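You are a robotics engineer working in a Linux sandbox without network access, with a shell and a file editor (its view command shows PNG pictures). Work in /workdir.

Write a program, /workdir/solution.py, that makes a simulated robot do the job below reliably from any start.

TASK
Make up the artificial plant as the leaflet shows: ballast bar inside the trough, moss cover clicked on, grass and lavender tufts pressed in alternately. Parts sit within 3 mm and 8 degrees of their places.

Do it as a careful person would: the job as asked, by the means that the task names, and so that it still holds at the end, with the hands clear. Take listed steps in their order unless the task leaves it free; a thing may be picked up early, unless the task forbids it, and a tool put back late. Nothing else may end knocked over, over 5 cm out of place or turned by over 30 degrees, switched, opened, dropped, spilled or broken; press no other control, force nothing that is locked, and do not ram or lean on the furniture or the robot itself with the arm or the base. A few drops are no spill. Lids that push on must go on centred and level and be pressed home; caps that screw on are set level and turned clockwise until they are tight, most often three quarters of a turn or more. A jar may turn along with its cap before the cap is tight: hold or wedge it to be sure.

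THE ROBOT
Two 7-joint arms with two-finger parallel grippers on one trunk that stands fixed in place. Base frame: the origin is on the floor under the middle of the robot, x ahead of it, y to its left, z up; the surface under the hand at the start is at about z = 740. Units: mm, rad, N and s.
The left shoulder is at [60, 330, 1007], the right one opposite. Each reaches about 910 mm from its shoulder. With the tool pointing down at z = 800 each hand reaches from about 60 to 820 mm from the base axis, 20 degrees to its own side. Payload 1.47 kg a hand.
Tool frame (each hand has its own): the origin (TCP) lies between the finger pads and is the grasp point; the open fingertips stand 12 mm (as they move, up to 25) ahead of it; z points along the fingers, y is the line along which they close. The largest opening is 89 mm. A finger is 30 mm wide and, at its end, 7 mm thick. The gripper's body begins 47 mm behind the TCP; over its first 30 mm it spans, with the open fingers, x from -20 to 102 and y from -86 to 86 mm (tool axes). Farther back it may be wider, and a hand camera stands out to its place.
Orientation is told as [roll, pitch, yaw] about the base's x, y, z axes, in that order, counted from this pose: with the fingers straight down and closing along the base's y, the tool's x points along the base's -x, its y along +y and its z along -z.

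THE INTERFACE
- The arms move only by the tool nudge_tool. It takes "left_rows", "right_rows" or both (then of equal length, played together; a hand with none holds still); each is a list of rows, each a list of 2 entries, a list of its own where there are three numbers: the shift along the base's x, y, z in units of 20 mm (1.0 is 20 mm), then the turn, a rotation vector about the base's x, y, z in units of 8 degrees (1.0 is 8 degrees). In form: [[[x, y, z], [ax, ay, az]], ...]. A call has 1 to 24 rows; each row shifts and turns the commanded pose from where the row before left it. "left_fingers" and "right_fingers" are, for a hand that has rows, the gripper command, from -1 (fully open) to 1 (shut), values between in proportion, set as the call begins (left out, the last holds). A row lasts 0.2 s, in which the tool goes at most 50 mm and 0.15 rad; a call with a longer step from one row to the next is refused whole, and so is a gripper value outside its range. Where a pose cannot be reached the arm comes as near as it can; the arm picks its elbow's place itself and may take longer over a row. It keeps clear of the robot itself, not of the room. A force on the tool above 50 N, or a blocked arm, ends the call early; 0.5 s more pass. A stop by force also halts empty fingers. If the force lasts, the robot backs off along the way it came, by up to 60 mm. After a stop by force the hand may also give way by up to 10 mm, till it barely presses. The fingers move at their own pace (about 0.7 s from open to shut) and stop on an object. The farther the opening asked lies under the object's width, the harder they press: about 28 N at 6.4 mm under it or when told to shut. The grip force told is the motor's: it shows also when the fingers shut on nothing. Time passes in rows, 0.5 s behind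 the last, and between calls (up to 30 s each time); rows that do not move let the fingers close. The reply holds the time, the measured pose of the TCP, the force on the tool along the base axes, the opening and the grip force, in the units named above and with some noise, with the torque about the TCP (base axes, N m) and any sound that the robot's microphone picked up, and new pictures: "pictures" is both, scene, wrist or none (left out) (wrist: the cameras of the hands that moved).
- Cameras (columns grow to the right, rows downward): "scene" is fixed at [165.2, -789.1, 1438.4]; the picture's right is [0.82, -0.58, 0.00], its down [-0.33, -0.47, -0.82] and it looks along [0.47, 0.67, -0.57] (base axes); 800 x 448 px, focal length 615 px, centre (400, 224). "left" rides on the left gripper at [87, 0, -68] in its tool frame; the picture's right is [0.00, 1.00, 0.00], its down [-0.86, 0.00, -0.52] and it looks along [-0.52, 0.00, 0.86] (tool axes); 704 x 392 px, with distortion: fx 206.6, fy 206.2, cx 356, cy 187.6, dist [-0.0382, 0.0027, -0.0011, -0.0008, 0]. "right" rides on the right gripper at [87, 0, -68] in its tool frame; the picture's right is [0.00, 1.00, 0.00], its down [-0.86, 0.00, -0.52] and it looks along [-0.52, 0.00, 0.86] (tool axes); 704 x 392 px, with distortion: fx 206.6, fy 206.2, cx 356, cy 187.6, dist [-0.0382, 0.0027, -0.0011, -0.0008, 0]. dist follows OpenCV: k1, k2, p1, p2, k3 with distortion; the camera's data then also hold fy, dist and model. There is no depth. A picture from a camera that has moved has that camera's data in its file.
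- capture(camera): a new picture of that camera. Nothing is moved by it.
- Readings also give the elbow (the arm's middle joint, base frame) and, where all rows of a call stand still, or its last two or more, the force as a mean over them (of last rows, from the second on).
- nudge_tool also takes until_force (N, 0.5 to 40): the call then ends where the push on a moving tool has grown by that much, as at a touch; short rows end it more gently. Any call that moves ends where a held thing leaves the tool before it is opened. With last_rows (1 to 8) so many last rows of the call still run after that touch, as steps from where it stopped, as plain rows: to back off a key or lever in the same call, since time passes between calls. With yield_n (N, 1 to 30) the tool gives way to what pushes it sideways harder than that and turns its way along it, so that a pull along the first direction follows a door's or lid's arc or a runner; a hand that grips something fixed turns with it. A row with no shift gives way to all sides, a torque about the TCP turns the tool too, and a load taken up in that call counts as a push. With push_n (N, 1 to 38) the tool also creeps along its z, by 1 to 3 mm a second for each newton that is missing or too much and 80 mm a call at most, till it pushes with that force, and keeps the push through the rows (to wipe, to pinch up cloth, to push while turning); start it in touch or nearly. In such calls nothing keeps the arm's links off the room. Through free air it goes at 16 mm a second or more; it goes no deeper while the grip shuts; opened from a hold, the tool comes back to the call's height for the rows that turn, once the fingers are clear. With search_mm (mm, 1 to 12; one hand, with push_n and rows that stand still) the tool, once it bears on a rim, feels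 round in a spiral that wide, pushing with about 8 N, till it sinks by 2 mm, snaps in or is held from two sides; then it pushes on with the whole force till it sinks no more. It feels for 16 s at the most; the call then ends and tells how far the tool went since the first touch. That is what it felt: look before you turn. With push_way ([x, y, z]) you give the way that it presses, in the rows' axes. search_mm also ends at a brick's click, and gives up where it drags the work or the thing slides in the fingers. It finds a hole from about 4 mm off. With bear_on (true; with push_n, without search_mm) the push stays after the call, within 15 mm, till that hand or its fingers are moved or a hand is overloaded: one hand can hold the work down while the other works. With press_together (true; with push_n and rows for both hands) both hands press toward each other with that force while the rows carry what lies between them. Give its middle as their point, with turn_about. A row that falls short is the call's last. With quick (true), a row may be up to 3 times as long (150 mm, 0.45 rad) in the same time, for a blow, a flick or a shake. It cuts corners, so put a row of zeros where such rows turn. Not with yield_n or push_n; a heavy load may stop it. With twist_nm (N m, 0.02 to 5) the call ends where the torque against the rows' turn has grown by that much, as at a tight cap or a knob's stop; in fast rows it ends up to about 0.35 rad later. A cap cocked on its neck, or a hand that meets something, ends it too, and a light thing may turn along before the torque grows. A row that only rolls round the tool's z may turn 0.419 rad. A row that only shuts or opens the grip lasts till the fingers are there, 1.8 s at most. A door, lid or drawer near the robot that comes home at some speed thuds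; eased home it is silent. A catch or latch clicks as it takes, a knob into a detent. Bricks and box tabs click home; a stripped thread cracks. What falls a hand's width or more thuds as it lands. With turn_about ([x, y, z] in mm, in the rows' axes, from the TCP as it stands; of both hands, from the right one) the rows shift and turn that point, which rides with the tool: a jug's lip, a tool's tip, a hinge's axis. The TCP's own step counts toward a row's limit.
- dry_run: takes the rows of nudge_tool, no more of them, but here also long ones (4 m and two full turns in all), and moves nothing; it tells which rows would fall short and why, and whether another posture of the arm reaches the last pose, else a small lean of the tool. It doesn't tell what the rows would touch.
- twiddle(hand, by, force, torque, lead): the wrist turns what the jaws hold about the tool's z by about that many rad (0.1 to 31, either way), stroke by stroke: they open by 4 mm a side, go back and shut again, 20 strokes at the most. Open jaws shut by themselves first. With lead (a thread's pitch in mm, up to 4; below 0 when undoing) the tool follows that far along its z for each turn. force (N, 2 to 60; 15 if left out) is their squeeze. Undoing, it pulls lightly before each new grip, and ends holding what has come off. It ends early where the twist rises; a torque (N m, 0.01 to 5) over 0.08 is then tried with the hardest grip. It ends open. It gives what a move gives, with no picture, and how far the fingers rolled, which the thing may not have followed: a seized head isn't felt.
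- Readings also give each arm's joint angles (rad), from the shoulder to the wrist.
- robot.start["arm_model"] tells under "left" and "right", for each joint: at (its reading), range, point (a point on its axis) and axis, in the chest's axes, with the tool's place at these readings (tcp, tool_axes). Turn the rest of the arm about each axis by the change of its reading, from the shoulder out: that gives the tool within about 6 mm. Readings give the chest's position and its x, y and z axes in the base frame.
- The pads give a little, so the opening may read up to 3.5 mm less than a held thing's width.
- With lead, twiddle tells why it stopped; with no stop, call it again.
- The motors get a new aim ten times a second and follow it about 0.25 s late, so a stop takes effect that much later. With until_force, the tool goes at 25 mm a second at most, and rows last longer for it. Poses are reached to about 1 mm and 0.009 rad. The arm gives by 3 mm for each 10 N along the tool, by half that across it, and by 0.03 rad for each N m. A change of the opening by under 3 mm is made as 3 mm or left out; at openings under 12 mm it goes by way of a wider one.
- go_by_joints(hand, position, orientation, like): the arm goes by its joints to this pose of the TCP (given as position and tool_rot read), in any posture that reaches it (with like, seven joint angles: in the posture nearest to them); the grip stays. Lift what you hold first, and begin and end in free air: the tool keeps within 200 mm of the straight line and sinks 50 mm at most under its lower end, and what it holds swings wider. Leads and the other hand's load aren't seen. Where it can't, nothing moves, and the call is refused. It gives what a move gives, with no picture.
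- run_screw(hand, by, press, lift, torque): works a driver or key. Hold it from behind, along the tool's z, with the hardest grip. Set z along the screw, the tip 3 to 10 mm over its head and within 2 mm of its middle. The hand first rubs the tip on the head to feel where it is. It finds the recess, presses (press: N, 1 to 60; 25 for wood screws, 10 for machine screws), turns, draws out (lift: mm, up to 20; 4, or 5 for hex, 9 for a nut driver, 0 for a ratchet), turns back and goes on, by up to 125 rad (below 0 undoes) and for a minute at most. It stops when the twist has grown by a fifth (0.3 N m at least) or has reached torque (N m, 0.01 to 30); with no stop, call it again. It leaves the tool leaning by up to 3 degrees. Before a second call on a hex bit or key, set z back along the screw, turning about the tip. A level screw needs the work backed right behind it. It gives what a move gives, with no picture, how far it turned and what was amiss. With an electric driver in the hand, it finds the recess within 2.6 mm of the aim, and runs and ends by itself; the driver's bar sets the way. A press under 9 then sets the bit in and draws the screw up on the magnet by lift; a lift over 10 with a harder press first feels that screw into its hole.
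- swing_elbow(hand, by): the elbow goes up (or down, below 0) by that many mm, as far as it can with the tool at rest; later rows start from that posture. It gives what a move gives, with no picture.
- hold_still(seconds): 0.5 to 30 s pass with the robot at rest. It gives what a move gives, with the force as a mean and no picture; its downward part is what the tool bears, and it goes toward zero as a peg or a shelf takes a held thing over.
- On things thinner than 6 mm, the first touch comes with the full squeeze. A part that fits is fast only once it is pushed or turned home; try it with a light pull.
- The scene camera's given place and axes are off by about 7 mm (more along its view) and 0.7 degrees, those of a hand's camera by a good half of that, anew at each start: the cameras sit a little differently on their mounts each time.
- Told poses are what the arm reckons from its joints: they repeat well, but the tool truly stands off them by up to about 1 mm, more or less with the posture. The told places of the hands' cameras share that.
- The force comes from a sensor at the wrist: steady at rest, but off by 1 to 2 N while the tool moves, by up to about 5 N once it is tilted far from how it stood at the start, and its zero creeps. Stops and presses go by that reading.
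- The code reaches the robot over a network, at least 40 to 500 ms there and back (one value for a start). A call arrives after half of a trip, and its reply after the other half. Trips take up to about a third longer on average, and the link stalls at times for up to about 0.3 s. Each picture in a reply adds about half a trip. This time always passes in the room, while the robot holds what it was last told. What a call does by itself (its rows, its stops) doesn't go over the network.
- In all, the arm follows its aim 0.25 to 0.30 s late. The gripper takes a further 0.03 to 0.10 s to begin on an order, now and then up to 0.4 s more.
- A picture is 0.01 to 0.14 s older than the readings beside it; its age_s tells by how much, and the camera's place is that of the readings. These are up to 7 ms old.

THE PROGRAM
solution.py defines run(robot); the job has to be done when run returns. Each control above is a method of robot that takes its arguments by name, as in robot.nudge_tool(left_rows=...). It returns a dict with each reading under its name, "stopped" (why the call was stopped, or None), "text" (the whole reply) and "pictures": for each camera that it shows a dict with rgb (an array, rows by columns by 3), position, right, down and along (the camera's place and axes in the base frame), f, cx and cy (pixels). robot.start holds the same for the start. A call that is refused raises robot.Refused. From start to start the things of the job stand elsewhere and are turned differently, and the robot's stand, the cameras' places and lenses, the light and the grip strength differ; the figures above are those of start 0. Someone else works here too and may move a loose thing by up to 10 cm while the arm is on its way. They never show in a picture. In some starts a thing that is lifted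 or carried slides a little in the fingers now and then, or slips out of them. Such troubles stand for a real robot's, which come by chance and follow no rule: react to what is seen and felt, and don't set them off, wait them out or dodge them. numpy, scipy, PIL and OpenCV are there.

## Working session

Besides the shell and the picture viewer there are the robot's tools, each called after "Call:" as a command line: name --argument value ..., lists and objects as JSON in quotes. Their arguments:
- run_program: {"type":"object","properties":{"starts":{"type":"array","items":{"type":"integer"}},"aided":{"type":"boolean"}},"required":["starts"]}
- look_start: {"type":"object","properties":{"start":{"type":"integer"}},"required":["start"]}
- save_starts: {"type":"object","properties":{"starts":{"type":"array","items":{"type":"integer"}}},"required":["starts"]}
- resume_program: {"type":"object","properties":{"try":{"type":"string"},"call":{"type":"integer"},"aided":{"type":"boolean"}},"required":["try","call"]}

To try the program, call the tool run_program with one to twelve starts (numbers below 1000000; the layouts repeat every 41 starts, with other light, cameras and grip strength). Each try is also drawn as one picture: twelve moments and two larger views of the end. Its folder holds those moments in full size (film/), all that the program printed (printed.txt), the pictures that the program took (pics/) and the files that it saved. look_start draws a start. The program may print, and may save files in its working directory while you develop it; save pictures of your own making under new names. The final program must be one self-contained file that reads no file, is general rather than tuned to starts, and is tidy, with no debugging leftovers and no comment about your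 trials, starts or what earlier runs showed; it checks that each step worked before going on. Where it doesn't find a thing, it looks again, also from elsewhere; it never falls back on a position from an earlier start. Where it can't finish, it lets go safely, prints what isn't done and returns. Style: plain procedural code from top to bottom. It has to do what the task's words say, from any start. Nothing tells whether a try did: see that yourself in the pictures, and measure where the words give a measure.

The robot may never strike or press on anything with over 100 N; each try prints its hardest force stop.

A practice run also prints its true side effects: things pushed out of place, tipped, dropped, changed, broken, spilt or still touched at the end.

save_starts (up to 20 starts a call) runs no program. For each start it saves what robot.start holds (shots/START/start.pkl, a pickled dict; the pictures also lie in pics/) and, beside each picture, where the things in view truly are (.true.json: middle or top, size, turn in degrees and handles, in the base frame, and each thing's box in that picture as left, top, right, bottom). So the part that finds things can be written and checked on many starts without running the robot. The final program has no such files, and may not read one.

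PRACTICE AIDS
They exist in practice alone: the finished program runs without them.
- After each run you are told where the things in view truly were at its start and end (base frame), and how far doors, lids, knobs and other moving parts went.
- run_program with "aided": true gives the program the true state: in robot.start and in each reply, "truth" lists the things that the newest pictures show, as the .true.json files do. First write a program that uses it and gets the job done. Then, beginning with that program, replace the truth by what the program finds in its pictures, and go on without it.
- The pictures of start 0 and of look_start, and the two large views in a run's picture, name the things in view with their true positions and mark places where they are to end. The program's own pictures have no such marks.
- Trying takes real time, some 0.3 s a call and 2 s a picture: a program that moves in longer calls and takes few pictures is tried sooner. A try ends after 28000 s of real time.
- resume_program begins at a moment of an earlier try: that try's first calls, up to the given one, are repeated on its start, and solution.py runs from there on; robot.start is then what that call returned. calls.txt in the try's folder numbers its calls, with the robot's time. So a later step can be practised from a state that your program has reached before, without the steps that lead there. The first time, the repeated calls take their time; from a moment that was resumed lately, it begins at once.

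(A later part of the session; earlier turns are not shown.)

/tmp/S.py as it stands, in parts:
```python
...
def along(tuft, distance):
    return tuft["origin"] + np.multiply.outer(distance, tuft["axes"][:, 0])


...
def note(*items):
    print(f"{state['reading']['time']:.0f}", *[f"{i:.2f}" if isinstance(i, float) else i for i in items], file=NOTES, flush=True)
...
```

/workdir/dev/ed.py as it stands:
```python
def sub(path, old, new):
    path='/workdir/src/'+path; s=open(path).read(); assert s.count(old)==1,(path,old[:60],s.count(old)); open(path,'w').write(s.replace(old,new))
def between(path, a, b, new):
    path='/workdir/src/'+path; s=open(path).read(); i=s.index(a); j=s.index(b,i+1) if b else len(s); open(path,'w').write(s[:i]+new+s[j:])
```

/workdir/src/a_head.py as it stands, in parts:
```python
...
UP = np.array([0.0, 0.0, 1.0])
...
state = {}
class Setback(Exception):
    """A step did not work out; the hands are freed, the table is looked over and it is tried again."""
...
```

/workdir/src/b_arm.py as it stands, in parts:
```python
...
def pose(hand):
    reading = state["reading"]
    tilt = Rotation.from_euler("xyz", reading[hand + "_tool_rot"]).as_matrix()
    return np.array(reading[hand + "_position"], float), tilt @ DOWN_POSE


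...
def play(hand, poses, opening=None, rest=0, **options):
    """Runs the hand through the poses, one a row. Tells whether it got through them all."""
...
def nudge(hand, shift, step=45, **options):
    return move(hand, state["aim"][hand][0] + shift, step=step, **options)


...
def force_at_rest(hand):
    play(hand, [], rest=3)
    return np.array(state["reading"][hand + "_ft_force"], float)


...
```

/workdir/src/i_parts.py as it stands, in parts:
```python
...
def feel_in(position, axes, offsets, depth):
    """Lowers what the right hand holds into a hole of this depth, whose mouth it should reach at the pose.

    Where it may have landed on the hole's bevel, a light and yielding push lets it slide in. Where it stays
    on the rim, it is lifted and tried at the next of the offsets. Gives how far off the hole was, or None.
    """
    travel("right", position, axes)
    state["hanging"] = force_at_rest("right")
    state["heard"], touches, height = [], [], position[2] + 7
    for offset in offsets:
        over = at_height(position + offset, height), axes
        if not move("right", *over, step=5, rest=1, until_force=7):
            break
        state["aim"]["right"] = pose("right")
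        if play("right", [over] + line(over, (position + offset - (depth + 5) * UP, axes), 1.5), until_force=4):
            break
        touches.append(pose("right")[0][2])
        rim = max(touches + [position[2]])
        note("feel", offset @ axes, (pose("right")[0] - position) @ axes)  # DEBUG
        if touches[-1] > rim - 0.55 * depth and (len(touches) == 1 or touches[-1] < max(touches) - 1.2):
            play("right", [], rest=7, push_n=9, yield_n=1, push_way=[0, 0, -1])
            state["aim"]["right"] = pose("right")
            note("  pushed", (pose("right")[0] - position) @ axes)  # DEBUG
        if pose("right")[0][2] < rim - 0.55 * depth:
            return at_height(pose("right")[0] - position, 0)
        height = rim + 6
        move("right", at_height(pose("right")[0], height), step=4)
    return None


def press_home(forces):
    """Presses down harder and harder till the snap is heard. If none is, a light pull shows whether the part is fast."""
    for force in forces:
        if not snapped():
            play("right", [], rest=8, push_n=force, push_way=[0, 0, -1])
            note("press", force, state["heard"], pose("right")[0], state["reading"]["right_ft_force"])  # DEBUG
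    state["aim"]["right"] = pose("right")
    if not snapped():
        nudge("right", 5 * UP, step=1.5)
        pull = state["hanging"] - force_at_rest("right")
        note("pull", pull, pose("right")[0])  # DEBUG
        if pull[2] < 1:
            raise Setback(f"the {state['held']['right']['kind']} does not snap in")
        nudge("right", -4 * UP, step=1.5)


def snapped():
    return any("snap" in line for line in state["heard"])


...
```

```bash
cd /workdir && cat src/j_plant.py; cat dev/debug.py dev/build.py dev/ed.py dev/x_drop.py dev/stress.py
```

```text
# ---------------------------------------------------------------- the tufts

COLLAR_HOLD, HEAD_HOLD = 19, 64


def tuft_grip(hand, tuft, by_collar, things=None, least=1.5):
    """The best pose and opening for taking a tuft from the side, with its cost, or None.

    By the collar, the camera stays on the peg's side, which leaves the head free for the other hand.
    """
    things = [thing for thing in things or others(tuft) if distance(thing, along(tuft, 45.0)) < 190]
    hold, width = (COLLAR_HOLD, 14) if by_collar else (HEAD_HOLD, 32)
    if abs(slope(tuft)) > 1.0:
        direction = np.sign(slope(tuft)) * UP
        leans = {(True, False): (50,), (False, True): (-45, -30)}.get((direction[2] > 0, by_collar), ())
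        rolls, tuft = np.arange(0, 360, 20), tuft_at(tuft["kind"], along(tuft, hold) - hold * direction, direction)
    elif by_collar:
        leans, rolls = (10, 2, -6, -14, 18), (0, -7, 7, -14, 14)
    else:
        leans, rolls = (10, -5, -20, 25, 40), (0, -12, 12, -24, 24)
    options = []
    for lean, roll, skew, flip in itertools.product(leans, rolls, (0, -9, 9), (0,) if by_collar else (0, 180)):
        axes = (tuft["axes"] @ turn([roll * DEG, 0, 0]) @ turn([0, lean * DEG, 0]) @ DOWN_POSE
                @ turn([0, 0, (skew + flip) * DEG]))
        tilt = np.arccos(np.clip(-axes[2, 2], -1, 1)) / DEG
        for bite, slack in itertools.product((8, 6, 4, 2), (10, 6)):
            position = along(tuft, hold) - (fingertips(width) - bite) * axes[:, 2]
            cost = 0.25 * tilt + 0.6 * abs(skew) + (8 - bite) ** 2 / 3 + (10 - slack) + flip / 180
            options.append((cost, position, axes, width + 2 * slack))
    best = None
    for cost, position, axes, opening in sorted(options, key=lambda option: option[0]):
        if best and cost > best[0]:
            break
        shape = position + hand_shape(opening) @ axes.T
        if stretch(hand, position, axes) > 636 or shape[:, 2].min() < TABLE + 1.8:
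            continue
        space = clearance(shape, things)
        cost += 2 * max(6 - space, 0) + 0.2 * max(stretch(hand, position, axes) - 615, 0)
        if space > least and (not best or cost < best[0]) and reachable(hand, position, axes, 636):
            best = cost, position, axes, opening
    return best


def examine(hand, tuft, heading):
    """Finds a tuft and its neighbours exactly, from two places over it."""
    park(OTHER[hand])
    middle, axes = along(tuft, 45.0), hand_down(heading)
    spot = at_height(middle - 55 * axes[:, 0], 870)
    aside = axes[:, 1] * np.sign(axes[:, 1] @ (shoulder(hand) - spot))
    views = [look_from(hand, spot + 90 * aside, axes), look_from(hand, spot, axes)]
    check_unmoved(views)
    found = [near for near in find_tufts(views, middle, (120, 120), 4) if near["score"] > 0.25]
    if not found:
        raise Setback(f"the {tuft['kind']} tuft is not where it was")
    for k, near in enumerate(found):
        if slope(near) < 1.0 and np.linalg.norm(along(near, 45.0) - middle) < 60:
            flat = abs(slope(near) - LYING_SLOPE) < 0.07 and abs(along(near, 45.0)[2] - 753) < 3
            if flat:
                direction = frame(UP, near["axes"][:, 0]) @ turn([0, -LYING_SLOPE, 0])[:, 0]
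                near = tuft_at(near["kind"], at_height(along(near, 45.0), 753) - 45 * direction, direction)
            found[k] = settle_tuft(near, views, (4, 2, 0, 0, 0, 0.05) if flat else (4, 2, 3, 0, 0.1, 0.05), 30, True)
    for near in found:
        gaps = [np.linalg.norm(along(known, 45.0) - along(near, 45.0)) for known in state["tufts"]]
        known = [k for k in np.argsort(gaps) if gaps[k] < 45 and not any(state["tufts"][k] is seen for seen in found)]
        if known:
            state["tufts"].pop(known[0])
        state["tufts"].append(near)
    state["tufts"] = [known for known in state["tufts"] if known is not tuft]
    note("examine", *[show(t) for t in found])  # DEBUG
    return min(found, key=lambda near: np.linalg.norm(along(near, 45.0) - middle) + 50 * (near["kind"] != tuft["kind"]))


def sweep_plan(tuft):
    """The hand and its first and last pose for pushing a tuft along the table into the open, or None."""
    middle, points = along(tuft, 55.0), on(tuft, [(s, 0, 0) for s in (5, 30, 55, 80)])
    things = [thing for thing in others(tuft) if distance(thing, middle) < 260]
    firm = [thing for thing in things if thing["kind"] not in KINDS or top(thing) > LOW + 4]
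    floor, shape, options = max(middle[2] - 14, TABLE) + 3, hand_shape(0), []
    for heading in np.arange(0, 360, 10) * DEG:
        way, across = level(heading), level(heading + np.pi / 2)
        spaces = [clearance(points + run * way, firm) for run in (0, 20, 70)]
        if min(spaces) < min(spaces[0] - 2, 20) or (middle + 70 * way)[0] < 300:
            continue
        back = 30 + np.max((middle - points) @ way)
        for slant, pitch, aside in itertools.product((-115, -90, -65, 65, 90, 115), (0, -25, 25), (0, -8, 8)):
            axes = hand_down(heading + slant * DEG, pitch * DEG)
            spot = at_height(middle + aside * across - fingertips(0) * axes[:, 2], floor - (shape @ axes[2]).min())
            ploughed = np.cos(slant * DEG) * np.sin(slant * DEG) * across
            cost = 0.1 * abs(pitch) + 0.2 * abs(aside) - min(clearance(points + 70 * way - 50 * ploughed, things), 60)
            options.append((cost + state["dice"].uniform(0, 6), spot - back * way, spot + 55 * way, axes))
    for _, first, last, axes in sorted(options, key=lambda option: option[0]):
        path = np.vstack([place + shape @ axes.T for place in np.linspace(first, last, 6)] + [first + 60 * UP + shape @ axes.T])
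        if room(first, axes, 0, things) > 2 and clearance(path, firm) > 2:
            for hand in sorted(HANDS, key=lambda hand: -SIDE[hand] * middle[1]):
                if reachable(hand, first, axes, 636) and reachable(hand, last, axes, 636):
                    return hand, first, last, axes
    return None


def sweep_out(tuft):
    """Pushes a tuft that no hand can take into the open with the shut fingertips."""
    plan = sweep_plan(tuft)
    if plan is None:
        raise Setback(f"neither hand can get at the {tuft['kind']} tuft")
    hand, first, last, axes = plan
    note("sweep", show(tuft), hand, first, last, axes[:, 0], axes[:, 2])  # DEBUG
    park(OTHER[hand])
    set_fingers(hand, 0)
    if lower(hand, first, axes, 4, 0) < 4:
        move(hand, last, step=5, until_force=6)
    release(hand, 0)
    survey()


def choose_tuft(kind):
    """The tuft to take next, the hand to take it with and whether by its collar; None if there is no grip on any."""
    for by_collar in (True, False):
        options = [(grip[0] + 20 * (tuft["score"] < 0.25), tuft, hand)
                   for tuft in state["tufts"] if tuft["kind"] == kind and (by_collar or not tuft.get("moved"))
                   for hand in (["left"] if by_collar else HANDS)
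                   for grip in [tuft_grip(hand, tuft, by_collar)] if grip]
        if options:
            return *min(options, key=lambda option: option[0])[1:], by_collar
    return None


def fetch_tuft(kind):
    """Takes a tuft of this kind by its collar with the left hand, first laying it out in the open if need be."""
    examined = None, None
    for _ in range(8):
        tufts = [tuft for tuft in state["tufts"] if tuft["kind"] == kind]
        if not tufts:
            raise Setback(f"no {kind} tuft is to be seen")
        choice = choose_tuft(kind)
        if choice is None:
            tuft = max(tufts, key=lambda tuft: tuft["score"] + state["dice"].uniform(0, 0.2))
            hand = "left" if tuft["origin"][1] > 0 else "right"
            if tuft is examined[0]:
                sweep_out(tuft)
            else:
                examined = examine(hand, tuft, outward(hand, tuft["origin"])), hand
            continue
        tuft, hand, by_collar = choice
        grip = tuft_grip(hand, tuft, by_collar)
        note("chosen", show(tuft), hand, by_collar, grip[0], grip[3])  # DEBUG
        if tuft is not examined[0] or hand != examined[1]:
            tuft = examine(hand, tuft, bearing(grip[2][:, 0]))
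            examined, grip = (tuft, hand), tuft_grip(hand, tuft, by_collar)
            if not grip or tuft["kind"] != kind:
                continue
        grasp(hand, tuft, *grip[1:], (10, 23) if by_collar else (24, 36))
        state["held"][hand] = between_fingers(state["held"][hand])
        nudge(hand, 25 * UP, step=8)
        if by_collar:
            return
        put_down(hand)
        state["tufts"][-1].update(score=1.0, moved=True)
    raise Setback(f"no {kind} tuft could be taken by its collar")


def between_fingers(held):
    """A held tuft, set squarely into the plane between the fingers."""
    direction = unit(held["axes"][:, 0] * (1, 0, 1))
    return dict(held, origin=held["origin"] * (1, 0, 1), axes=np.column_stack([direction, (0, 1, 0), np.cross(direction, (0, 1, 0))]))


def droop(held):
    """How far a tuft held by its collar has swung from across the fingers towards their tips."""
    return np.arctan2(held["axes"][2, 0], -held["axes"][0, 0])


def find_offered(views):
    """Where the tuft is in the left hand, however it may have swung between the fingers."""
    position, axes = pose("left")
    held, pad = state["held"]["left"], gap("left") / 2
    views = [in_hand(view, "left") for view in views]
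    side = np.sign(camera(views[0])[0][1])
    blot(views[0], lattice([(-15, 15), (side * pad, side * (pad + 9)), (-30, fingertips(2 * pad))], 60), 1)
    score = silhouette(views, held)

    def guesses(changes):
        angles = 20 * DEG + changes[:, 4]
        directions = unit(np.column_stack([-np.cos(angles), changes[:, 5], np.sin(angles)]))
        return (0, 0, 18) + changes[:, :3] - COLLAR_HOLD * directions, directions

    change = search(lambda changes: score(*guesses(changes)), np.array([3, 1, 3.5, 0, 0.7, 0.03]))
    (tip,), (direction,) = guesses(change[None])
    return dict(absolute(tuft_at(held["kind"], tip, direction), position, axes), score=score(tip[None], direction[None])[0])


def facing(tuft):
    """The right hand's axes for taking an offered tuft end on, its camera away from the left hand."""
    return frame(-tuft["axes"][:, 0], -tuft["axes"][:, 2])


def from_the_side(tuft):
    """The right hand's pose from which its camera sees an offered tuft broadside."""
    axes = hand_down(-25 * DEG, -32 * DEG)
    return along(tuft, 45.0) + 168 * level(-25 * DEG) + 109 * UP - axes @ CAMERA, axes


def meeting_pose(held):
    """The left hand's pose for the hand-over: as low as there is room for both hands, with the tuft's head up."""
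    axes = hand_down(np.pi / 2, -np.clip(droop(held) + 65 * DEG, 40 * DEG, 95 * DEG))
    tall = [thing for thing in others() if top(thing) > LOW + 4]
    for z, y, x in itertools.product((845, 875, 910, 950, 1000), (40, 0, 80, -40, -80), (475, 445, 415)):
        position = np.array([x, y, z], float)
        tuft = absolute(held, position, axes)
        takes = [from_the_side(tuft)] + [(along(tuft, s), facing(tuft)) for s in (67.0, 150.0)]
        points = np.vstack([position + bulk("left") @ axes.T] + [place + hand_shape(OPEN) @ spin.T for place, spin in takes])
        if (points[:, 2].min() > LOW + 10 and clearance(points, tall) > 35 and reachable("left", position, axes)
                and all(reachable("right", *take, 628) for take in takes)):
            return position, axes
    raise Setback("there is no room for the hands to meet")


def offer():
    """Holds the tuft out and finds it with the right camera. Gives its place."""
    for _ in range(3):
        held = state["held"]["left"]
        position, axes = meeting_pose(held)
        travel("left", position, axes)
        move("left", position, step=20)
        tuft = absolute(held, *pose("left"))
        position, axes = from_the_side(tuft)
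        travel("right", position + (0, -40, 20), axes)
        move("right", position)
        views = [look("right")]
        move("right", along(tuft, 150.0), facing(tuft))
        views.append(look("right"))
        check_hold("left")
        seen = find_offered(views)
        note("offered", pose("left")[0], droop(held) / DEG, droop(relative(seen, *pose("left"))) / DEG, show(seen), true_tuft("right"))  # DEBUG
        keep("offered", tuft=tuft, seen=seen, views=views, left=pose("left"))  # DEBUG
        if seen["score"] < 0.15:
            break
        state["held"]["left"] = dict(between_fingers(relative(seen, *pose("left"))), width=held["width"])
        if abs(droop(state["held"]["left"]) - droop(held)) < 12 * DEG:
            return seen
        nudge("right", (0, -130, 30))
    raise Setback("the tuft in the left hand is not to be made out")


def hand_over():
    """Passes the tuft from the left hand to the right, which takes it by the head, end on."""
    tuft = offer()
    axes, (position, left_axes) = facing(tuft), pose("left")
    left = position + hand_shape(gap("left")) @ left_axes.T
    hold = next((hold for hold in np.arange(67.0, 80) if
                 cdist(along(tuft, hold) + hand_shape(32) @ axes.T, left).min() > 8), 80.0)
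    move("right", along(tuft, 125.0), axes, opening=58, rest=2)
    if not move("right", along(tuft, hold), step=6, until_force=5):
        nudge("right", -60 * axes[:, 2], step=15)
        raise Setback("the right hand met the tuft before its fingers were round it")
    width = set_fingers("right", 0)
    note("received", hold, width, state["reading"]["right_ft_force"])  # DEBUG
    if not 26 < width < 36:
        set_fingers("right", 58)
        nudge("right", -60 * axes[:, 2], step=15)
        raise Setback("the right hand did not get hold of the tuft")
    state["held"] = {"left": None, "right": dict(relative(tuft, *pose("right")), width=width)}
    set_fingers("left", 45)
    nudge("left", -35 * left_axes[:, 2], step=12)
    nudge("left", (0, 60, 0), step=20, opening=OPEN)


def in_hand(view, hand):
    """The view with its place told in a hand's own axes."""
    position, axes = pose(hand)
    return dict(view, eye=(view["eye"] - position) @ axes, axes=axes.T @ view["axes"])


def inspect_held(spot, guess):
    """Finds how the tuft sits in the right hand, which turns it round before the left camera.

    Gives the right camera's first view of it.
    """
    spot, watching, views = at_height(spot, 955), hand_down(np.pi / 2, -55 * DEG), []
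    post = (0, 165, -72) - watching @ CAMERA
    while room(spot + post, watching, OPEN, others()) < 12:
        spot = spot + 10 * UP
    travel("left", spot + post + (0, 60, 0), watching)
    travel("right", spot, hand_down(-120 * DEG))
    move("left", spot + post, step=20)
    first = look("right", past_load=False)
    for heading in (-120, -45, 30):
        move("right", spot, hand_down(heading * DEG))
        views.append(in_hand(look("left"), "right"))
    own = in_hand(look("right", past_load=False), "right")
    nudge("left", (0, 90, 0))
    check_hold("right")
    held = fit_peg(settle_tuft(guess, views, (8, 3, 4, 0, 0.15, 0.15), HEAD_HOLD, False), own, views)
    note("inspect", held["origin"], along(held, 45.0), held["agree"], true_tuft("right"))  # DEBUG
    keep("inspect", guess=guess, held=held, views=views + [own], right=pose("right"))  # DEBUG
    _, aside, ahead = held["origin"]
    if held["agree"] < 2 or held["axes"][2, 0] > -np.cos(20 * DEG) or abs(aside) > 8 or not 50 < ahead < 85:
        raise Setback("the tuft does not sit well in the right hand")
    state["held"]["right"] = held
    return first


def sits_alike(before, after):
    """Tells whether two views of the right camera show the tuft at the same place between the fingers."""
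    kind = state["held"]["right"]["kind"]
    windows = [cv2.GaussianBlur(likeness(view, kind), (0, 0), 3)[215:365, 335:378].ravel() for view in (before, after)]
    note("alike", np.corrcoef(windows)[0, 1])  # DEBUG
    return np.corrcoef(windows)[0, 1] > 0.78


def planting_pose(planter, number, held):
    """The right hand's pose with the tuft upright and its tip at a socket's mouth; None if it cannot get there."""
    socket, options = on(planter, SOCKETS[number]), []
    leaflet = [state["things"][name] for name in state["things"] if name == "leaflet"]
    for heading in bearing(planter["axes"][:, 0]) + np.array([0, np.pi]):
        axes = hand_down(heading)
        axes = turn(swing(axes @ held["axes"][:, 0], UP)) @ axes
        position = socket - axes @ held["origin"]
        if reachable("right", position + 15 * UP, axes, 632) and room(position - SEATED * UP, axes, 50, leaflet) > 4:
            options.append((abs(wrap(heading - outward("right", socket))), position, axes))
    return min(options, key=lambda option: option[0])[1:] if options else None


def find_socket(number):
    """Sets the planter by its rings, seen from beside this socket or else from right over it. Gives that view."""
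    planter = state["things"]["planter"]
    target = planting_pose(planter, number, state["held"]["right"])
    if target is None:
        raise Setback("the socket is out of reach")
    axes = hand_down(bearing(target[1][:, 0]))
    side = np.sign(axes[:, 1] @ (MEETING[0] - planter["origin"]) + 1e-6)
    for aside in (70, 30, 0):
        view = look_from("right", on(planter, SOCKETS[number]) + axes @ ((7, side * aside, -194) - CAMERA), axes)
        seen = fit_rings(planter, [view], (6, 6, 0, 0, 0, 0.01))
        note("socket", number, within(planter, seen["origin"]), seen["rings"], seen["error"])  # DEBUG
        if number in seen["rings"] and seen["error"] < 1 and not set(seen["rings"]) & set(state["planted"]):
            state["things"]["planter"] = seen
            return view
    raise Setback("the planter is not where it was")


def press_in(number):
    """Lowers the peg into its socket, feeling round for the hole if it misses, and presses it till it snaps.

    The aim is corrected by how far off the holes were for the tufts before. Tells whether it found the hole.
    """
    position, axes = planting_pose(state["things"]["planter"], number, state["held"]["right"])
    usual = axes @ np.sum(state["misses"], axis=0) / (len(state["misses"]) - 0.7)
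    offsets = [at_height(usual, 0) + radius * level(angle) for radius, count in ((0, 1), (2.6, 6), (5, 10))
               for angle in np.arange(count) * 2 * np.pi / count]
    miss = feel_in(position, axes, offsets, SEATED)
    if miss is None:
        return False
    press_home((17, 24, 32))
    state["misses"].append(miss @ axes)
    state["planted"].append(number)
    release("right", 50)
    return True


def plant(number):
    fetch_tuft(KINDS[number % 2])
    hand_over()
    spot, received = state["aim"]["right"][0], state["held"]["right"]
    for _ in range(3):
        view = inspect_held(spot, received)
        park("left")
        if sits_alike(view, find_socket(number)) and press_in(number):
            return
    raise Setback("the tuft does not find its socket")


def check_planted():
    """Looks at the row from above, and counts a socket as empty again if no tuft of its kind stands over it."""
    park("left")
    planter = state["things"]["planter"]
    views = [look_over("right", planter, aside) for aside in (110, 0)]
    for number in list(state["planted"]):
        head = on(planter, SOCKETS[number] + lattice([(-6, 6), (-6, 6), (45, 60)], 4))
        shown = evidence(views, "bloom" if number % 2 else "blade", head).mean()
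        note("check", number, shown)  # DEBUG
        if shown < -0.6:
            state["planted"].remove(number)


def clear_round_planter():
    """Moves the planter into the open if a socket is out of reach or its tufts would stand in the hands' way."""
    planter = state["things"]["planter"]
    upright = tuft_at("grass", (0, 0, HEAD_HOLD), -UP)
    in_reach = all(stretch("right", on(planter, SOCKETS[number]) + 90 * UP, DOWN_POSE) < 615
                   and planting_pose(planter, number, upright) for number in (0, 3, 6))
    hindered = any(not tuft_grip("left", tuft, True, others(tuft) + planted(range(7)), least=5)
                   for tuft in state["tufts"] if distance(planter, along(tuft, 45.0)) < 150)
    note("planter", in_reach, hindered, distance(planter, MEETING))  # DEBUG
    if hindered or not in_reach or distance(planter, MEETING).min() < 110:
        shift_box("planter")


import pickle, time
np.set_printoptions(precision=2, suppress=True, linewidth=200)
KEPT = []
NOTES = open("notes.txt", "w")
def note(*items):
    print(f"{state['reading']['time']:.0f}", *[f"{i:.2f}" if isinstance(i, float) else i for i in items], file=NOTES, flush=True)
def show(t):
    if t["kind"] in KINDS:
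        return f"<{t['kind'][0]} {along(t,45.).round(1)} h{bearing(t['axes'][:,0])/DEG:.0f} s{slope(t)/DEG:.0f} q{t.get('score',0):.2f}>"
    return f"<{t['kind']} {t['origin'].round(1)} h{bearing(t['axes'][:,0])/DEG:.1f}>"
def keep(tag, **data):
    if "views" in data:
        data["views"] = [dict(v, classes={}, tint=v["tint"].astype(np.float16)) for v in data["views"]]
    KEPT.append(1)
    data.update(tag=tag, mount=dict(state["mount"]), truth=state["reading"].get("truth"))
    if len(KEPT) <= 8:
        pickle.dump(data, open(f"keep_{len(KEPT):02d}_{tag}.pkl", "wb"))
def true_tuft(hand, camera=None):
    if "truth" not in state["reading"]: return None
    r = state["robot"].capture(camera=camera or hand)
    p, a = pose(hand)
    ts = sorted([t for t in r.get("truth", []) if "tuft" in t["name"] and "rack" not in t["name"]], key=lambda t: np.linalg.norm(p - t["centre"]))
    if not ts: return None
    t = ts[0]
    return t["name"][0], t["centre"], t["yaw"], t["tilt"], (np.array(t["centre"]) - p) @ a, gap(hand), state["reading"][hand + "_gripper_force"]
import glob,sys
s=''.join(open(f).read()+'\n' for f in sorted(glob.glob('/workdir/src/*.py'))).rstrip()+'\n'
if 'final' in sys.argv: s=''.join(l for l in s.splitlines(True) if not l.rstrip().endswith('# DEBUG'))
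else: s+=open('/workdir/dev/debug.py').read()
for extra in [a for a in sys.argv[1:] if a.endswith('.py')]: s+=open(extra).read()
open('/workdir/solution.py','w').write(s); compile(s,'solution.py','exec'); print(len(s.splitlines()),'lines')

def sub(path, old, new):
    path='/workdir/src/'+path; s=open(path).read(); assert s.count(old)==1,(path,old[:60],s.count(old)); open(path,'w').write(s.replace(old,new))
def between(path, a, b, new):
    path='/workdir/src/'+path; s=open(path).read(); i=s.index(a); j=s.index(b,i+1) if b else len(s); open(path,'w').write(s[:i]+new+s[j:])

RNG = []
plain_feel = feel_in
plain_snapped = snapped
def keep(*a, **k): pass
def snapped():
    held = state["held"]["right"]
    return plain_snapped() and not (held["kind"] == "cover" or len(state["planted"]) in (0, 1))
def feel_in(position, axes, offsets, depth):
    if not RNG:
        RNG.append(np.random.default_rng(int(state["robot"].start["pictures"]["left"]["rgb"].sum())))
        RNG.append(RNG[0].integers(2, 7))
    rng, held = RNG[0], state["held"]["right"]
    if held["kind"] in KINDS and len(state["planted"]) >= RNG[1]:
        top_ = at_height(position, state["aim"]["right"][0][2]), axes
        poses = line(state["aim"]["right"], top_, 10) + line(top_, (position + 3 * UP, axes), 5)
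        k = rng.integers(3, len(poses))
        play("right", poses[:k])
        note("STRESS drop", within(state["things"]["planter"], absolute(held, *pose("right"))["origin"]), state["planted"])
        state["held"]["right"] = None
        play("right", [], opening=gap("right") + 12, rest=4)
        play("right", [], opening=0, rest=3)
        release("right", 16)
        planter = state["things"]["planter"]
        look_over("right", planter, 110)
        truth = state["reading"]["truth"]
        for t in truth:
            if "tuft" in t["name"] and "rack" not in t["name"]:
                c = within(planter, np.array(t["centre"], float))
                if abs(c[0]) < 200 and abs(c[1]) < 90 and not (abs(c[2] - 32.5) < 1 and t["tilt"] < 2):
                    print("dropped", t["name"], c, t["tilt"], "planted", state["planted"], "calls", state["reading"]["time"])
                    if c[2] > -20:
                        print(repr(state["mount"]), show(planter), state["misses"])
                        raise SystemExit
        raise Setback("STRESS")
    return plain_feel(position, axes, offsets, depth)
plain_run = run
def run(robot):
    try:
        plain_run(robot)
    except SystemExit:
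        pickle.dump({k: v for k, v in state.items() if k in ("mount", "things", "planted", "parts", "misses", "table", "tufts")}, open("state.pkl", "wb"))

STRESS = {"rng": None, "left": {"tuft": 6, "bar": 1, "cover": 1, "trough": 1, "planter": 1}}
ODDS = {"tuft": 0.10, "bar": 0.3, "cover": 0.3, "trough": 0.3, "planter": 0.3}
plain_play = play
def true_tuft(*a): return None
def keep(*a, **k): pass
def play(hand, poses, opening=None, rest=0, **options):
    if STRESS["rng"] is None:
        STRESS["rng"] = np.random.default_rng(int(state["robot"].start["pictures"]["left"]["rgb"].sum()))
    held = state["held"][hand]
    if held and len(poses) > 3 and not options and opening is None:
        key = "tuft" if held["kind"] in KINDS else held["kind"]
        if STRESS["left"][key] and STRESS["rng"].random() < ODDS[key]:
            STRESS["left"][key] -= 1
            k = STRESS["rng"].integers(1, len(poses))
            plain_play(hand, poses[:k])
            note("STRESS drop", hand, held["kind"], pose(hand)[0])
            state["held"][hand] = None
            plain_play(hand, poses[k:k + 3], opening=gap(hand) + 12, rest=2)
            plain_play(hand, [], opening=0, rest=3)
            raise Setback(f"STRESS {held['kind']}")
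    return plain_play(hand, poses, opening, rest, **options)
```

```bash
cd /workdir && cat runs/027_start118/notes.txt | cut -c1-220 | head -80; ls runs/027_start118; grep -n "" runs/027_start118/calls.txt | sed -n 55,110p | cut -c1-260
```

```text
8 STEP survey () 0
22 box <bar [ 676.5 -521.3  768. ] h33.6> 1.00
22 box <cover [ 599.9 -259.   757. ] h3.5> 1.00
22 box <trough [ 522.3 -117.8  790. ] h11.8> 0.95
22 box <rack [561.9 186.4 757. ] h65.5> 1.00
22 survey <leaflet [880.6 -60.  871.7] h90.0> <bar [ 676.5 -521.3  768. ] h33.6> <cover [ 599.9 -259.   757. ] h3.5> <trough [ 522.3 -117.8  790. ] h11.8> <rack [561.9 186.4 757. ] h65.5> <l [441.9 236.5 752.2] h-120 s10
22 STEP calibrate ('right', 'cover') 0
28 box <cover [ 600.3 -258.7  757. ] h3.7> 1.00
28 measure right <cover [ 599.2 -258.7  757. ] h3.7> 1.00 1.08 [0, 1, 2, 3, 4, 5, 6] 0.59
40 calibrate right [-0.64  0.29  2.34  0.   -0.   -0.  ] 18 0.10 <cover [ 599.  -256.9  757. ] h3.7>
40 STEP put_bar_in () 0
44 box <trough [ 522.7 -116.8  790. ] h12.2> 1.00
44 measure right <trough [ 522.7 -116.8  790. ] h12.2> 1.00 1.94 None None
49 box <bar [ 672.3 -516.6  768. ] h33.1> 1.00
49 measure right <bar [ 672.3 -516.6  768. ] h33.1> 1.00 7.06 None None
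60 grasp right bar 30.00 [-0.94 -0.29 -0.33]
65 in hand [ 1.53 -1.31 -0.8 ] 0.67 0.87 None None
65 trough aside [-1.83  0.45  0.  ] 2.48 1.00
72 bar lowered -0.40 [0.1, 0.3, -2.8]
79 box <trough [ 522.8 -117.8  790. ] h12.3> 1.00
79 measure right <trough [ 522.8 -117.8  790. ] h12.3> 1.00 1.31 None None
80 bar seated [ 0.81 -0.52  0.  ] [0.   0.   0.31] 1.00
80 STEP click_cover_on () 0
82 box <trough [ 522.7 -117.8  790. ] h12.3> 0.99
82 measure right <trough [ 522.7 -117.8  790. ] h12.3> 0.99 0.14 None None
85 box <cover [ 598.5 -257.6  757. ] h3.7> 1.00
85 measure right <cover [ 598.6 -257.5  757. ] h3.7> 1.00 0.83 [0, 1, 2, 3, 4, 5, 6] 0.11
95 grasp right cover 58.00 [-0.07  0.37 -0.55]
98 in hand [ 0.07 -1.27  0.11] 0.18 1.00 [2, 3, 4, 5] 0.18
98 trough aside [-0.75 -0.24  0.  ] 1.70 1.00
107 feel [0. 0. 0.] [-0.17 -0.97  6.7 ]
109 press 27 ['heard: snap'] [ 523.  -116.3  810.5] [-11.2, -3.5, 26.1]
111 press 36 ['heard: snap'] [ 525.1 -115.6  807.5] [-11.8, -4.5, 34.9]
114 pull [  6.1   0.9 -25.5] [ 525.5 -115.6  807.5]
114 Setback: the cover does not snap in
127 put down right <cover [ 560. -400.  757.] h0.0> 39.00
131 put down right <cover [ 660. -440.  757.] h0.0> 38.80
137 put down right <cover [ 480. -480.  757.] h60.0> 39.50
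163 box <cover [ 469.8 -547.4  757. ] h60.4> 0.59
163 box askew 0 <cover [ 474.2 -524.5  774. ] h60.1> [-0.07  0.05  1.  ] 0.70
163 box <cover [ 545.  -415.6  757. ] h59.9> 0.17
163 box askew 0 <cover [ 482.4 -483.7  801. ] h60.3> [ 0.01 -0.    1.  ] 1.00
163 box askew 20 <cover [ 482.4 -483.7  801. ] h60.3> [ 0.02 -0.    1.  ] 1.00
163 box askew 20 <cover [ 482.4 -483.7  801. ] h60.3> [ 0.01 -0.    1.  ] 1.00
163 box askew 45 <cover [ 482.4 -483.7  801.1] h60.3> [ 0.02 -0.    1.  ] 1.00
163 box askew 45 <cover [ 482.4 -483.8  801. ] h60.3> [ 0.01 -0.    1.  ] 1.00
163 box <trough [ 197.  -226.2  790. ] h90.2> 0.30
163 box <trough [ 522.7 -117.8  790. ] h12.3> 0.00
163 box <trough [195.2 203.6 790. ] h91.1> 0.22
163 box <rack [561.5 187.6 757. ] h65.4> 0.99
163 survey <leaflet [880.6 -60.  871.7] h90.0> <cover [ 482.4 -483.7  801. ] h60.3> <trough [ 522.7 -117.8  790. ] h12.3> <rack [561.5 187.6 757. ] h65.4> <l [596.5  41.  752.1] h19 s10 q0.68> <l [443.  -22.7 752. ] h179
163 STEP click_cover_on () 1
172 box <cover [ 467.7 -516.4  757. ] h60.0> 0.30
172 box askew 0 <cover [ 480.5 -484.   799.7] h60.2> [ 0.01 -0.01  1.  ] 1.00
172 box askew 20 <cover [ 480.5 -484.   799.7] h60.2> [ 0.01 -0.01  1.  ] 1.00
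172 box askew 45 <cover [ 480.5 -484.   799.7] h60.2> [ 0.01 -0.01  1.  ] 1.00
172 measure right <cover [ 480.4 -483.3  799.7] h60.2> 1.00 2.31 [3, 4, 5, 6, 0, 1, 2, 3, 4, 5, 6] 0.33
182 grasp right cover 58.00 [-1.18 -0.34  0.46]
185 Setback: the right hand does not get to where it should be
194 put down right <cover [ 480. -480.  757.] h60.0> 42.90
198 put down right <cover [ 580. -460.  757.] h60.0> 42.90
203 put down right <cover [ 540. -360.  757.] h30.0> 42.80
225 box <cover [ 515.7 -375.1  757. ] h29.8> 0.41
225 box askew 0 <cover [ 542.2 -362.6  798.2] h29.9> [-0.01  0.03  1.  ] 1.00
225 box askew 20 <cover [ 542.2 -362.5  798.1] h29.9> [-0.01  0.03  1.  ] 1.00
225 box askew 20 <cover [ 420.6 -432.4  796.4] h29.8> [-0.02 -0.    1.  ] 0.50
225 box askew 45 <cover [ 542.2 -362.6  798.3] h29.9> [-0.01  0.03  1.  ] 1.00
225 box <trough [201.6  67.6 790. ] h91.8> 0.23
225 box <trough [ 522.7 -117.8  790. ] h12.3> 0.00
225 box <rack [562.1 186.4 757. ] h65.2> 0.99
225 survey <leaflet [880.6 -64.  871.7] h90.0> <cover [ 542.2 -362.6  798.2] h29.9> <trough [ 522.7 -117.8  790. ] h12.3> <rack [562.1 186.4 757. ] h65.2> <l [598.1  39.  752.2] h16 s10 q0.53> <l [438.  234.7 751.8] h-11
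225 STEP click_cover_on () 2
234 box <cover [ 514.1 -385.3  757. ] h29.8> 0.31
234 box askew 0 <cover [ 542.3 -363.   800. ] h30.0> [ 0.01 -0.02  1.  ] 1.00
234 box askew 20 <cover [ 542.3 -363.   800. ] h30.0> [ 0.01 -0.02  1.  ] 1.00
234 box askew 20 <cover [ 419.7 -433.7  797.9] h30.0> [-0.01 -0.04  1.  ] 0.46
234 box askew 45 <cover [ 542.4 -363.   799.9] h30.0> [ 0.01 -0.02  1.  ] 1.00
234 measure right <cover [ 542.3 -362.6  800. ] h30.0> 1.00 0.27 [3, 4, 5, 6, 0, 1, 2, 3, 4, 5, 6] 0.49
247 grasp right cover 58.00 [0.43 1.46 0.08]
249 Setback: the right hand does not get to where it should be
calls.txt
film
film.png
notes.txt
pics
printed.txt
solution.py
55:55 82.3 s nudge_tool
56:56 82.5 s capture
57:57 84.4 s nudge_tool
58:58 85.3 s nudge_tool
59:59 85.4 s capture
60:60 86.8 s nudge_tool
61:61 88.7 s nudge_tool
62:62 91.2 s nudge_tool
63:63 93.5 s nudge_tool
64:64 95.4 s nudge_tool
65:65 97.5 s nudge_tool
66:66 98.4 s nudge_tool
67:67 98.6 s capture
68:68 100.8 s nudge_tool
69:69 102.1 s nudge_tool
70:70 103.4 s nudge_tool
71:71 106.7 s nudge_tool
72:72 109.0 s nudge_tool
73:73 111.3 s nudge_tool
74:74 112.8 s nudge_tool
75:75 114.1 s nudge_tool
76:76 115.7 s nudge_tool
77:77 117.0 s nudge_tool
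78:78 118.1 s nudge_tool
79:79 119.0 s nudge_tool
80:80 123.2 s nudge_tool
81:81 124.4 s go_by_joints
82:82 126.6 s nudge_tool
83:83 129.0 s nudge_tool
84:84 131.3 s nudge_tool
85:85 134.5 s nudge_tool
86:86 136.7 s nudge_tool
87:87 138.6 s nudge_tool
88:88 139.9 s nudge_tool
89:89 141.2 s nudge_tool
90:90 143.5 s nudge_tool
91:91 146.0 s nudge_tool
92:92 146.9 s nudge_tool
93:93 147.0 s capture
94:94 149.0 s nudge_tool
95:95 149.9 s nudge_tool
96:96 150.1 s capture
97:97 153.1 s nudge_tool
98:98 155.6 s nudge_tool
99:99 156.5 s nudge_tool
100:100 156.6 s capture
101:101 158.5 s nudge_tool
102:102 159.4 s nudge_tool
103:103 159.6 s capture
104:104 162.6 s nudge_tool
105:105 168.2 s nudge_tool
106:106 169.1 s nudge_tool
107:107 169.2 s capture
108:108 170.8 s nudge_tool
109:109 171.7 s nudge_tool
110:110 171.8 s capture
```

```bash
cd /workdir && cat > /tmp/e4.py <<'EOF'
import sys; sys.path.insert(0,'/workdir/dev')
from ed import *
between('i_parts.py','def press_home(','def snapped(','''def holds_fast():
    """Eases off the push and goes on upward in small steps, till the part pulls back or comes along."""
    pressed = pose("right")[0][2]
    for _ in range(12):
        pull = state["hanging"] - force_at_rest("right")[2]
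        note("pull", pull, pose("right")[0][2] - pressed)  # DEBUG
        if pull > 1.5 or pose("right")[0][2] > pressed + 6:
            break
        nudge("right", (1.2 - 0.3 * min(pull, 0)) * UP, step=1.5)
    return pull > 1.5


def press_home(forces):
    """Presses down harder and harder till the snap is heard. If none is, a light pull shows whether the part is fast."""
    for force in forces:
        if not snapped():
            play("right", [], rest=8, push_n=force, push_way=[0, 0, -1])
            note("press", force, state["heard"], pose("right")[0], state["reading"]["right_ft_force"])  # DEBUG
    state["aim"]["right"] = pose("right")
    if not snapped() and not holds_fast():
        raise Setback(f"the {state['held']['right']['kind']} does not snap in")


''')
sub('i_parts.py','state["hanging"] = force_at_rest("right")\n','state["hanging"] = force_at_rest("right")[2]\n')
EOF
python3 /tmp/e4.py && python3 dev/build.py dev/x_drop.py
```

```text
1928 lines
```

Call:
run_program --starts '[114,118]' --aided true

```text
start 114: the program ran to its end; ended at 1042 s after 569 calls; force stops 0; side effects: none; picture: runs/028_start114/film.png
truly, at the start (base frame, mm): plant trough middle [610.0, -80.0, 765.0], turned -90.0 degrees; ballast bar middle [666.0, -388.0, 754.0], turned -132.0 degrees; moss cover middle [723.0, -138.0, 748.0], turned 75.0 degrees; grass tuft middle [436.0, 24.0, 753.0], turned 137.0 degrees; lavender tuft middle [478.0, -69.0, 753.0], turned 54.0 degrees; grass tuft middle [734.0, 259.0, 753.0], turned -137.0 degrees; lavender tuft middle [498.0, 173.0, 753.0], turned -87.0 degrees; grass tuft middle [538.0, 7.0, 753.0], turned 160.0 degrees; lavender tuft middle [750.0, 74.0, 753.0], turned -58.0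 degrees; grass tuft middle [469.0, 305.0, 753.0], turned 89.0 degrees; tuft rack middle [600.0, 195.0, 748.0], turned -90.0 degrees
truly, at the end (base frame, mm): plant trough middle [658.0, -298.0, 765.0], turned -90.0 degrees; ballast bar middle [658.0, -297.0, 758.0], turned -89.0 degrees; moss cover middle [658.0, -298.0, 791.0], turned 90.0 degrees; grass tuft middle [658.0, -337.0, 832.0], turned 164.0 degrees; lavender tuft middle [478.0, -69.0, 753.0], turned 54.0 degrees; grass tuft middle [952.0, -395.0, 753.0], turned 164.0 degrees; grass tuft middle [658.0, -415.0, 832.0], turned -151.0 degrees; lavender tuft middle [750.0, 74.0, 753.0], turned -58.0 degrees; grass tuft middle [654.0, -265.0, 812.0], turned 23.0 degrees; tuft rack middle [600.0, 195.0, 748.0], turned -90.0 degrees; leaflet middle [914.0, -80.0, 873.0], turned -91.0 degrees
truly, parts that move: light switch rocker turns from -7 (shut) to 7 (open) degrees: 7 at the start, 7 to 7 on the way, 7 at the end
Setback: the fingers did not shut on the cover.
Setback: STRESS.
Setback: STRESS.
dropped grass tuft [31.46  3.64 12.5 ] 79 planted [0, 2] calls 1041.2
{'left': array([-0.25,  1.73,  4.75, -0.  ,  0.01, -0.  ]), 'right': array([2.13, 1.4 , 0.12, 0.  , 0.  , 0.  ])} <planter [ 657.5 -296.5  799.5] h89.7> [array([0., 0., 0.]), array([-0.17, -0.84,  0.01]), array([-0.03, -1.19,  0.02])]

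start 118: the program ran to its end; ended at 957 s after 553 calls; force stops 0; side effects: none; picture: runs/028_start118/film.png
truly, at the start (base frame, mm): plant trough middle [522.0, -115.0, 765.0], turned -168.0 degrees; ballast bar middle [672.0, -514.0, 754.0], turned 33.0 degrees; moss cover middle [598.0, -256.0, 748.0], turned 3.0 degrees; grass tuft middle [732.0, 322.0, 753.0], turned 105.0 degrees; lavender tuft middle [442.0, -22.0, 753.0], turned -90.0 degrees; grass tuft middle [714.0, 66.0, 753.0], turned -172.0 degrees; lavender tuft middle [598.0, 35.0, 753.0], turned 98.0 degrees; grass tuft middle [648.0, 184.0, 757.0], turned 92.0 degrees; lavender tuft middle [439.0, 238.0, 753.0], turned -21.0 degrees; grass tuft middle [595.0, 375.0, 753.0], turned 89.0 degrees; tuft rack middle [561.0, 189.0, 748.0], turned -115.0 degrees
truly, at the end (base frame, mm): plant trough middle [561.0, -259.0, 765.0], turned -121.0 degrees; moss cover middle [561.0, -259.0, 791.0], turned 59.0 degrees; grass tuft middle [500.0, -359.0, 832.0], turned -13.0 degrees; lavender tuft middle [561.0, -259.0, 834.0], turned -12.0 degrees; grass tuft middle [541.0, -292.0, 832.0], turned 21.0 degrees; lavender tuft middle [597.0, 43.0, 753.0], turned 97.0 degrees; grass tuft middle [622.0, -159.0, 832.0], turned -47.0 degrees; lavender tuft middle [521.0, -325.0, 832.0], turned 13.0 degrees; grass tuft middle [582.0, -226.0, 832.0], turned -41.0 degrees; tuft rack middle [561.0, 189.0, 748.0], turned -115.0 degrees
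dropped lavender tuft [-0.01  1.73 34.5 ] 0 planted [0, 2, 4, 6, 1] calls 956.4
{'left': array([-1.92, -0.89,  0.83, -0.01,  0.  ,  0.  ]), 'right': array([-0.73,  0.44,  2.37,  0.  , -0.  , -0.  ])} <planter [ 562.5 -259.9  799.5] h58.9> [array([0., 0., 0.]), array([-0.45,  0.  ,  0.  ]), array([ 0.24, -0.12,  0.01]), array([-0.01,  0.05,  0.  ]), array([-0.38, -0.41,  0.  ]), array([-0.46,  0.09,  0.01])]
```

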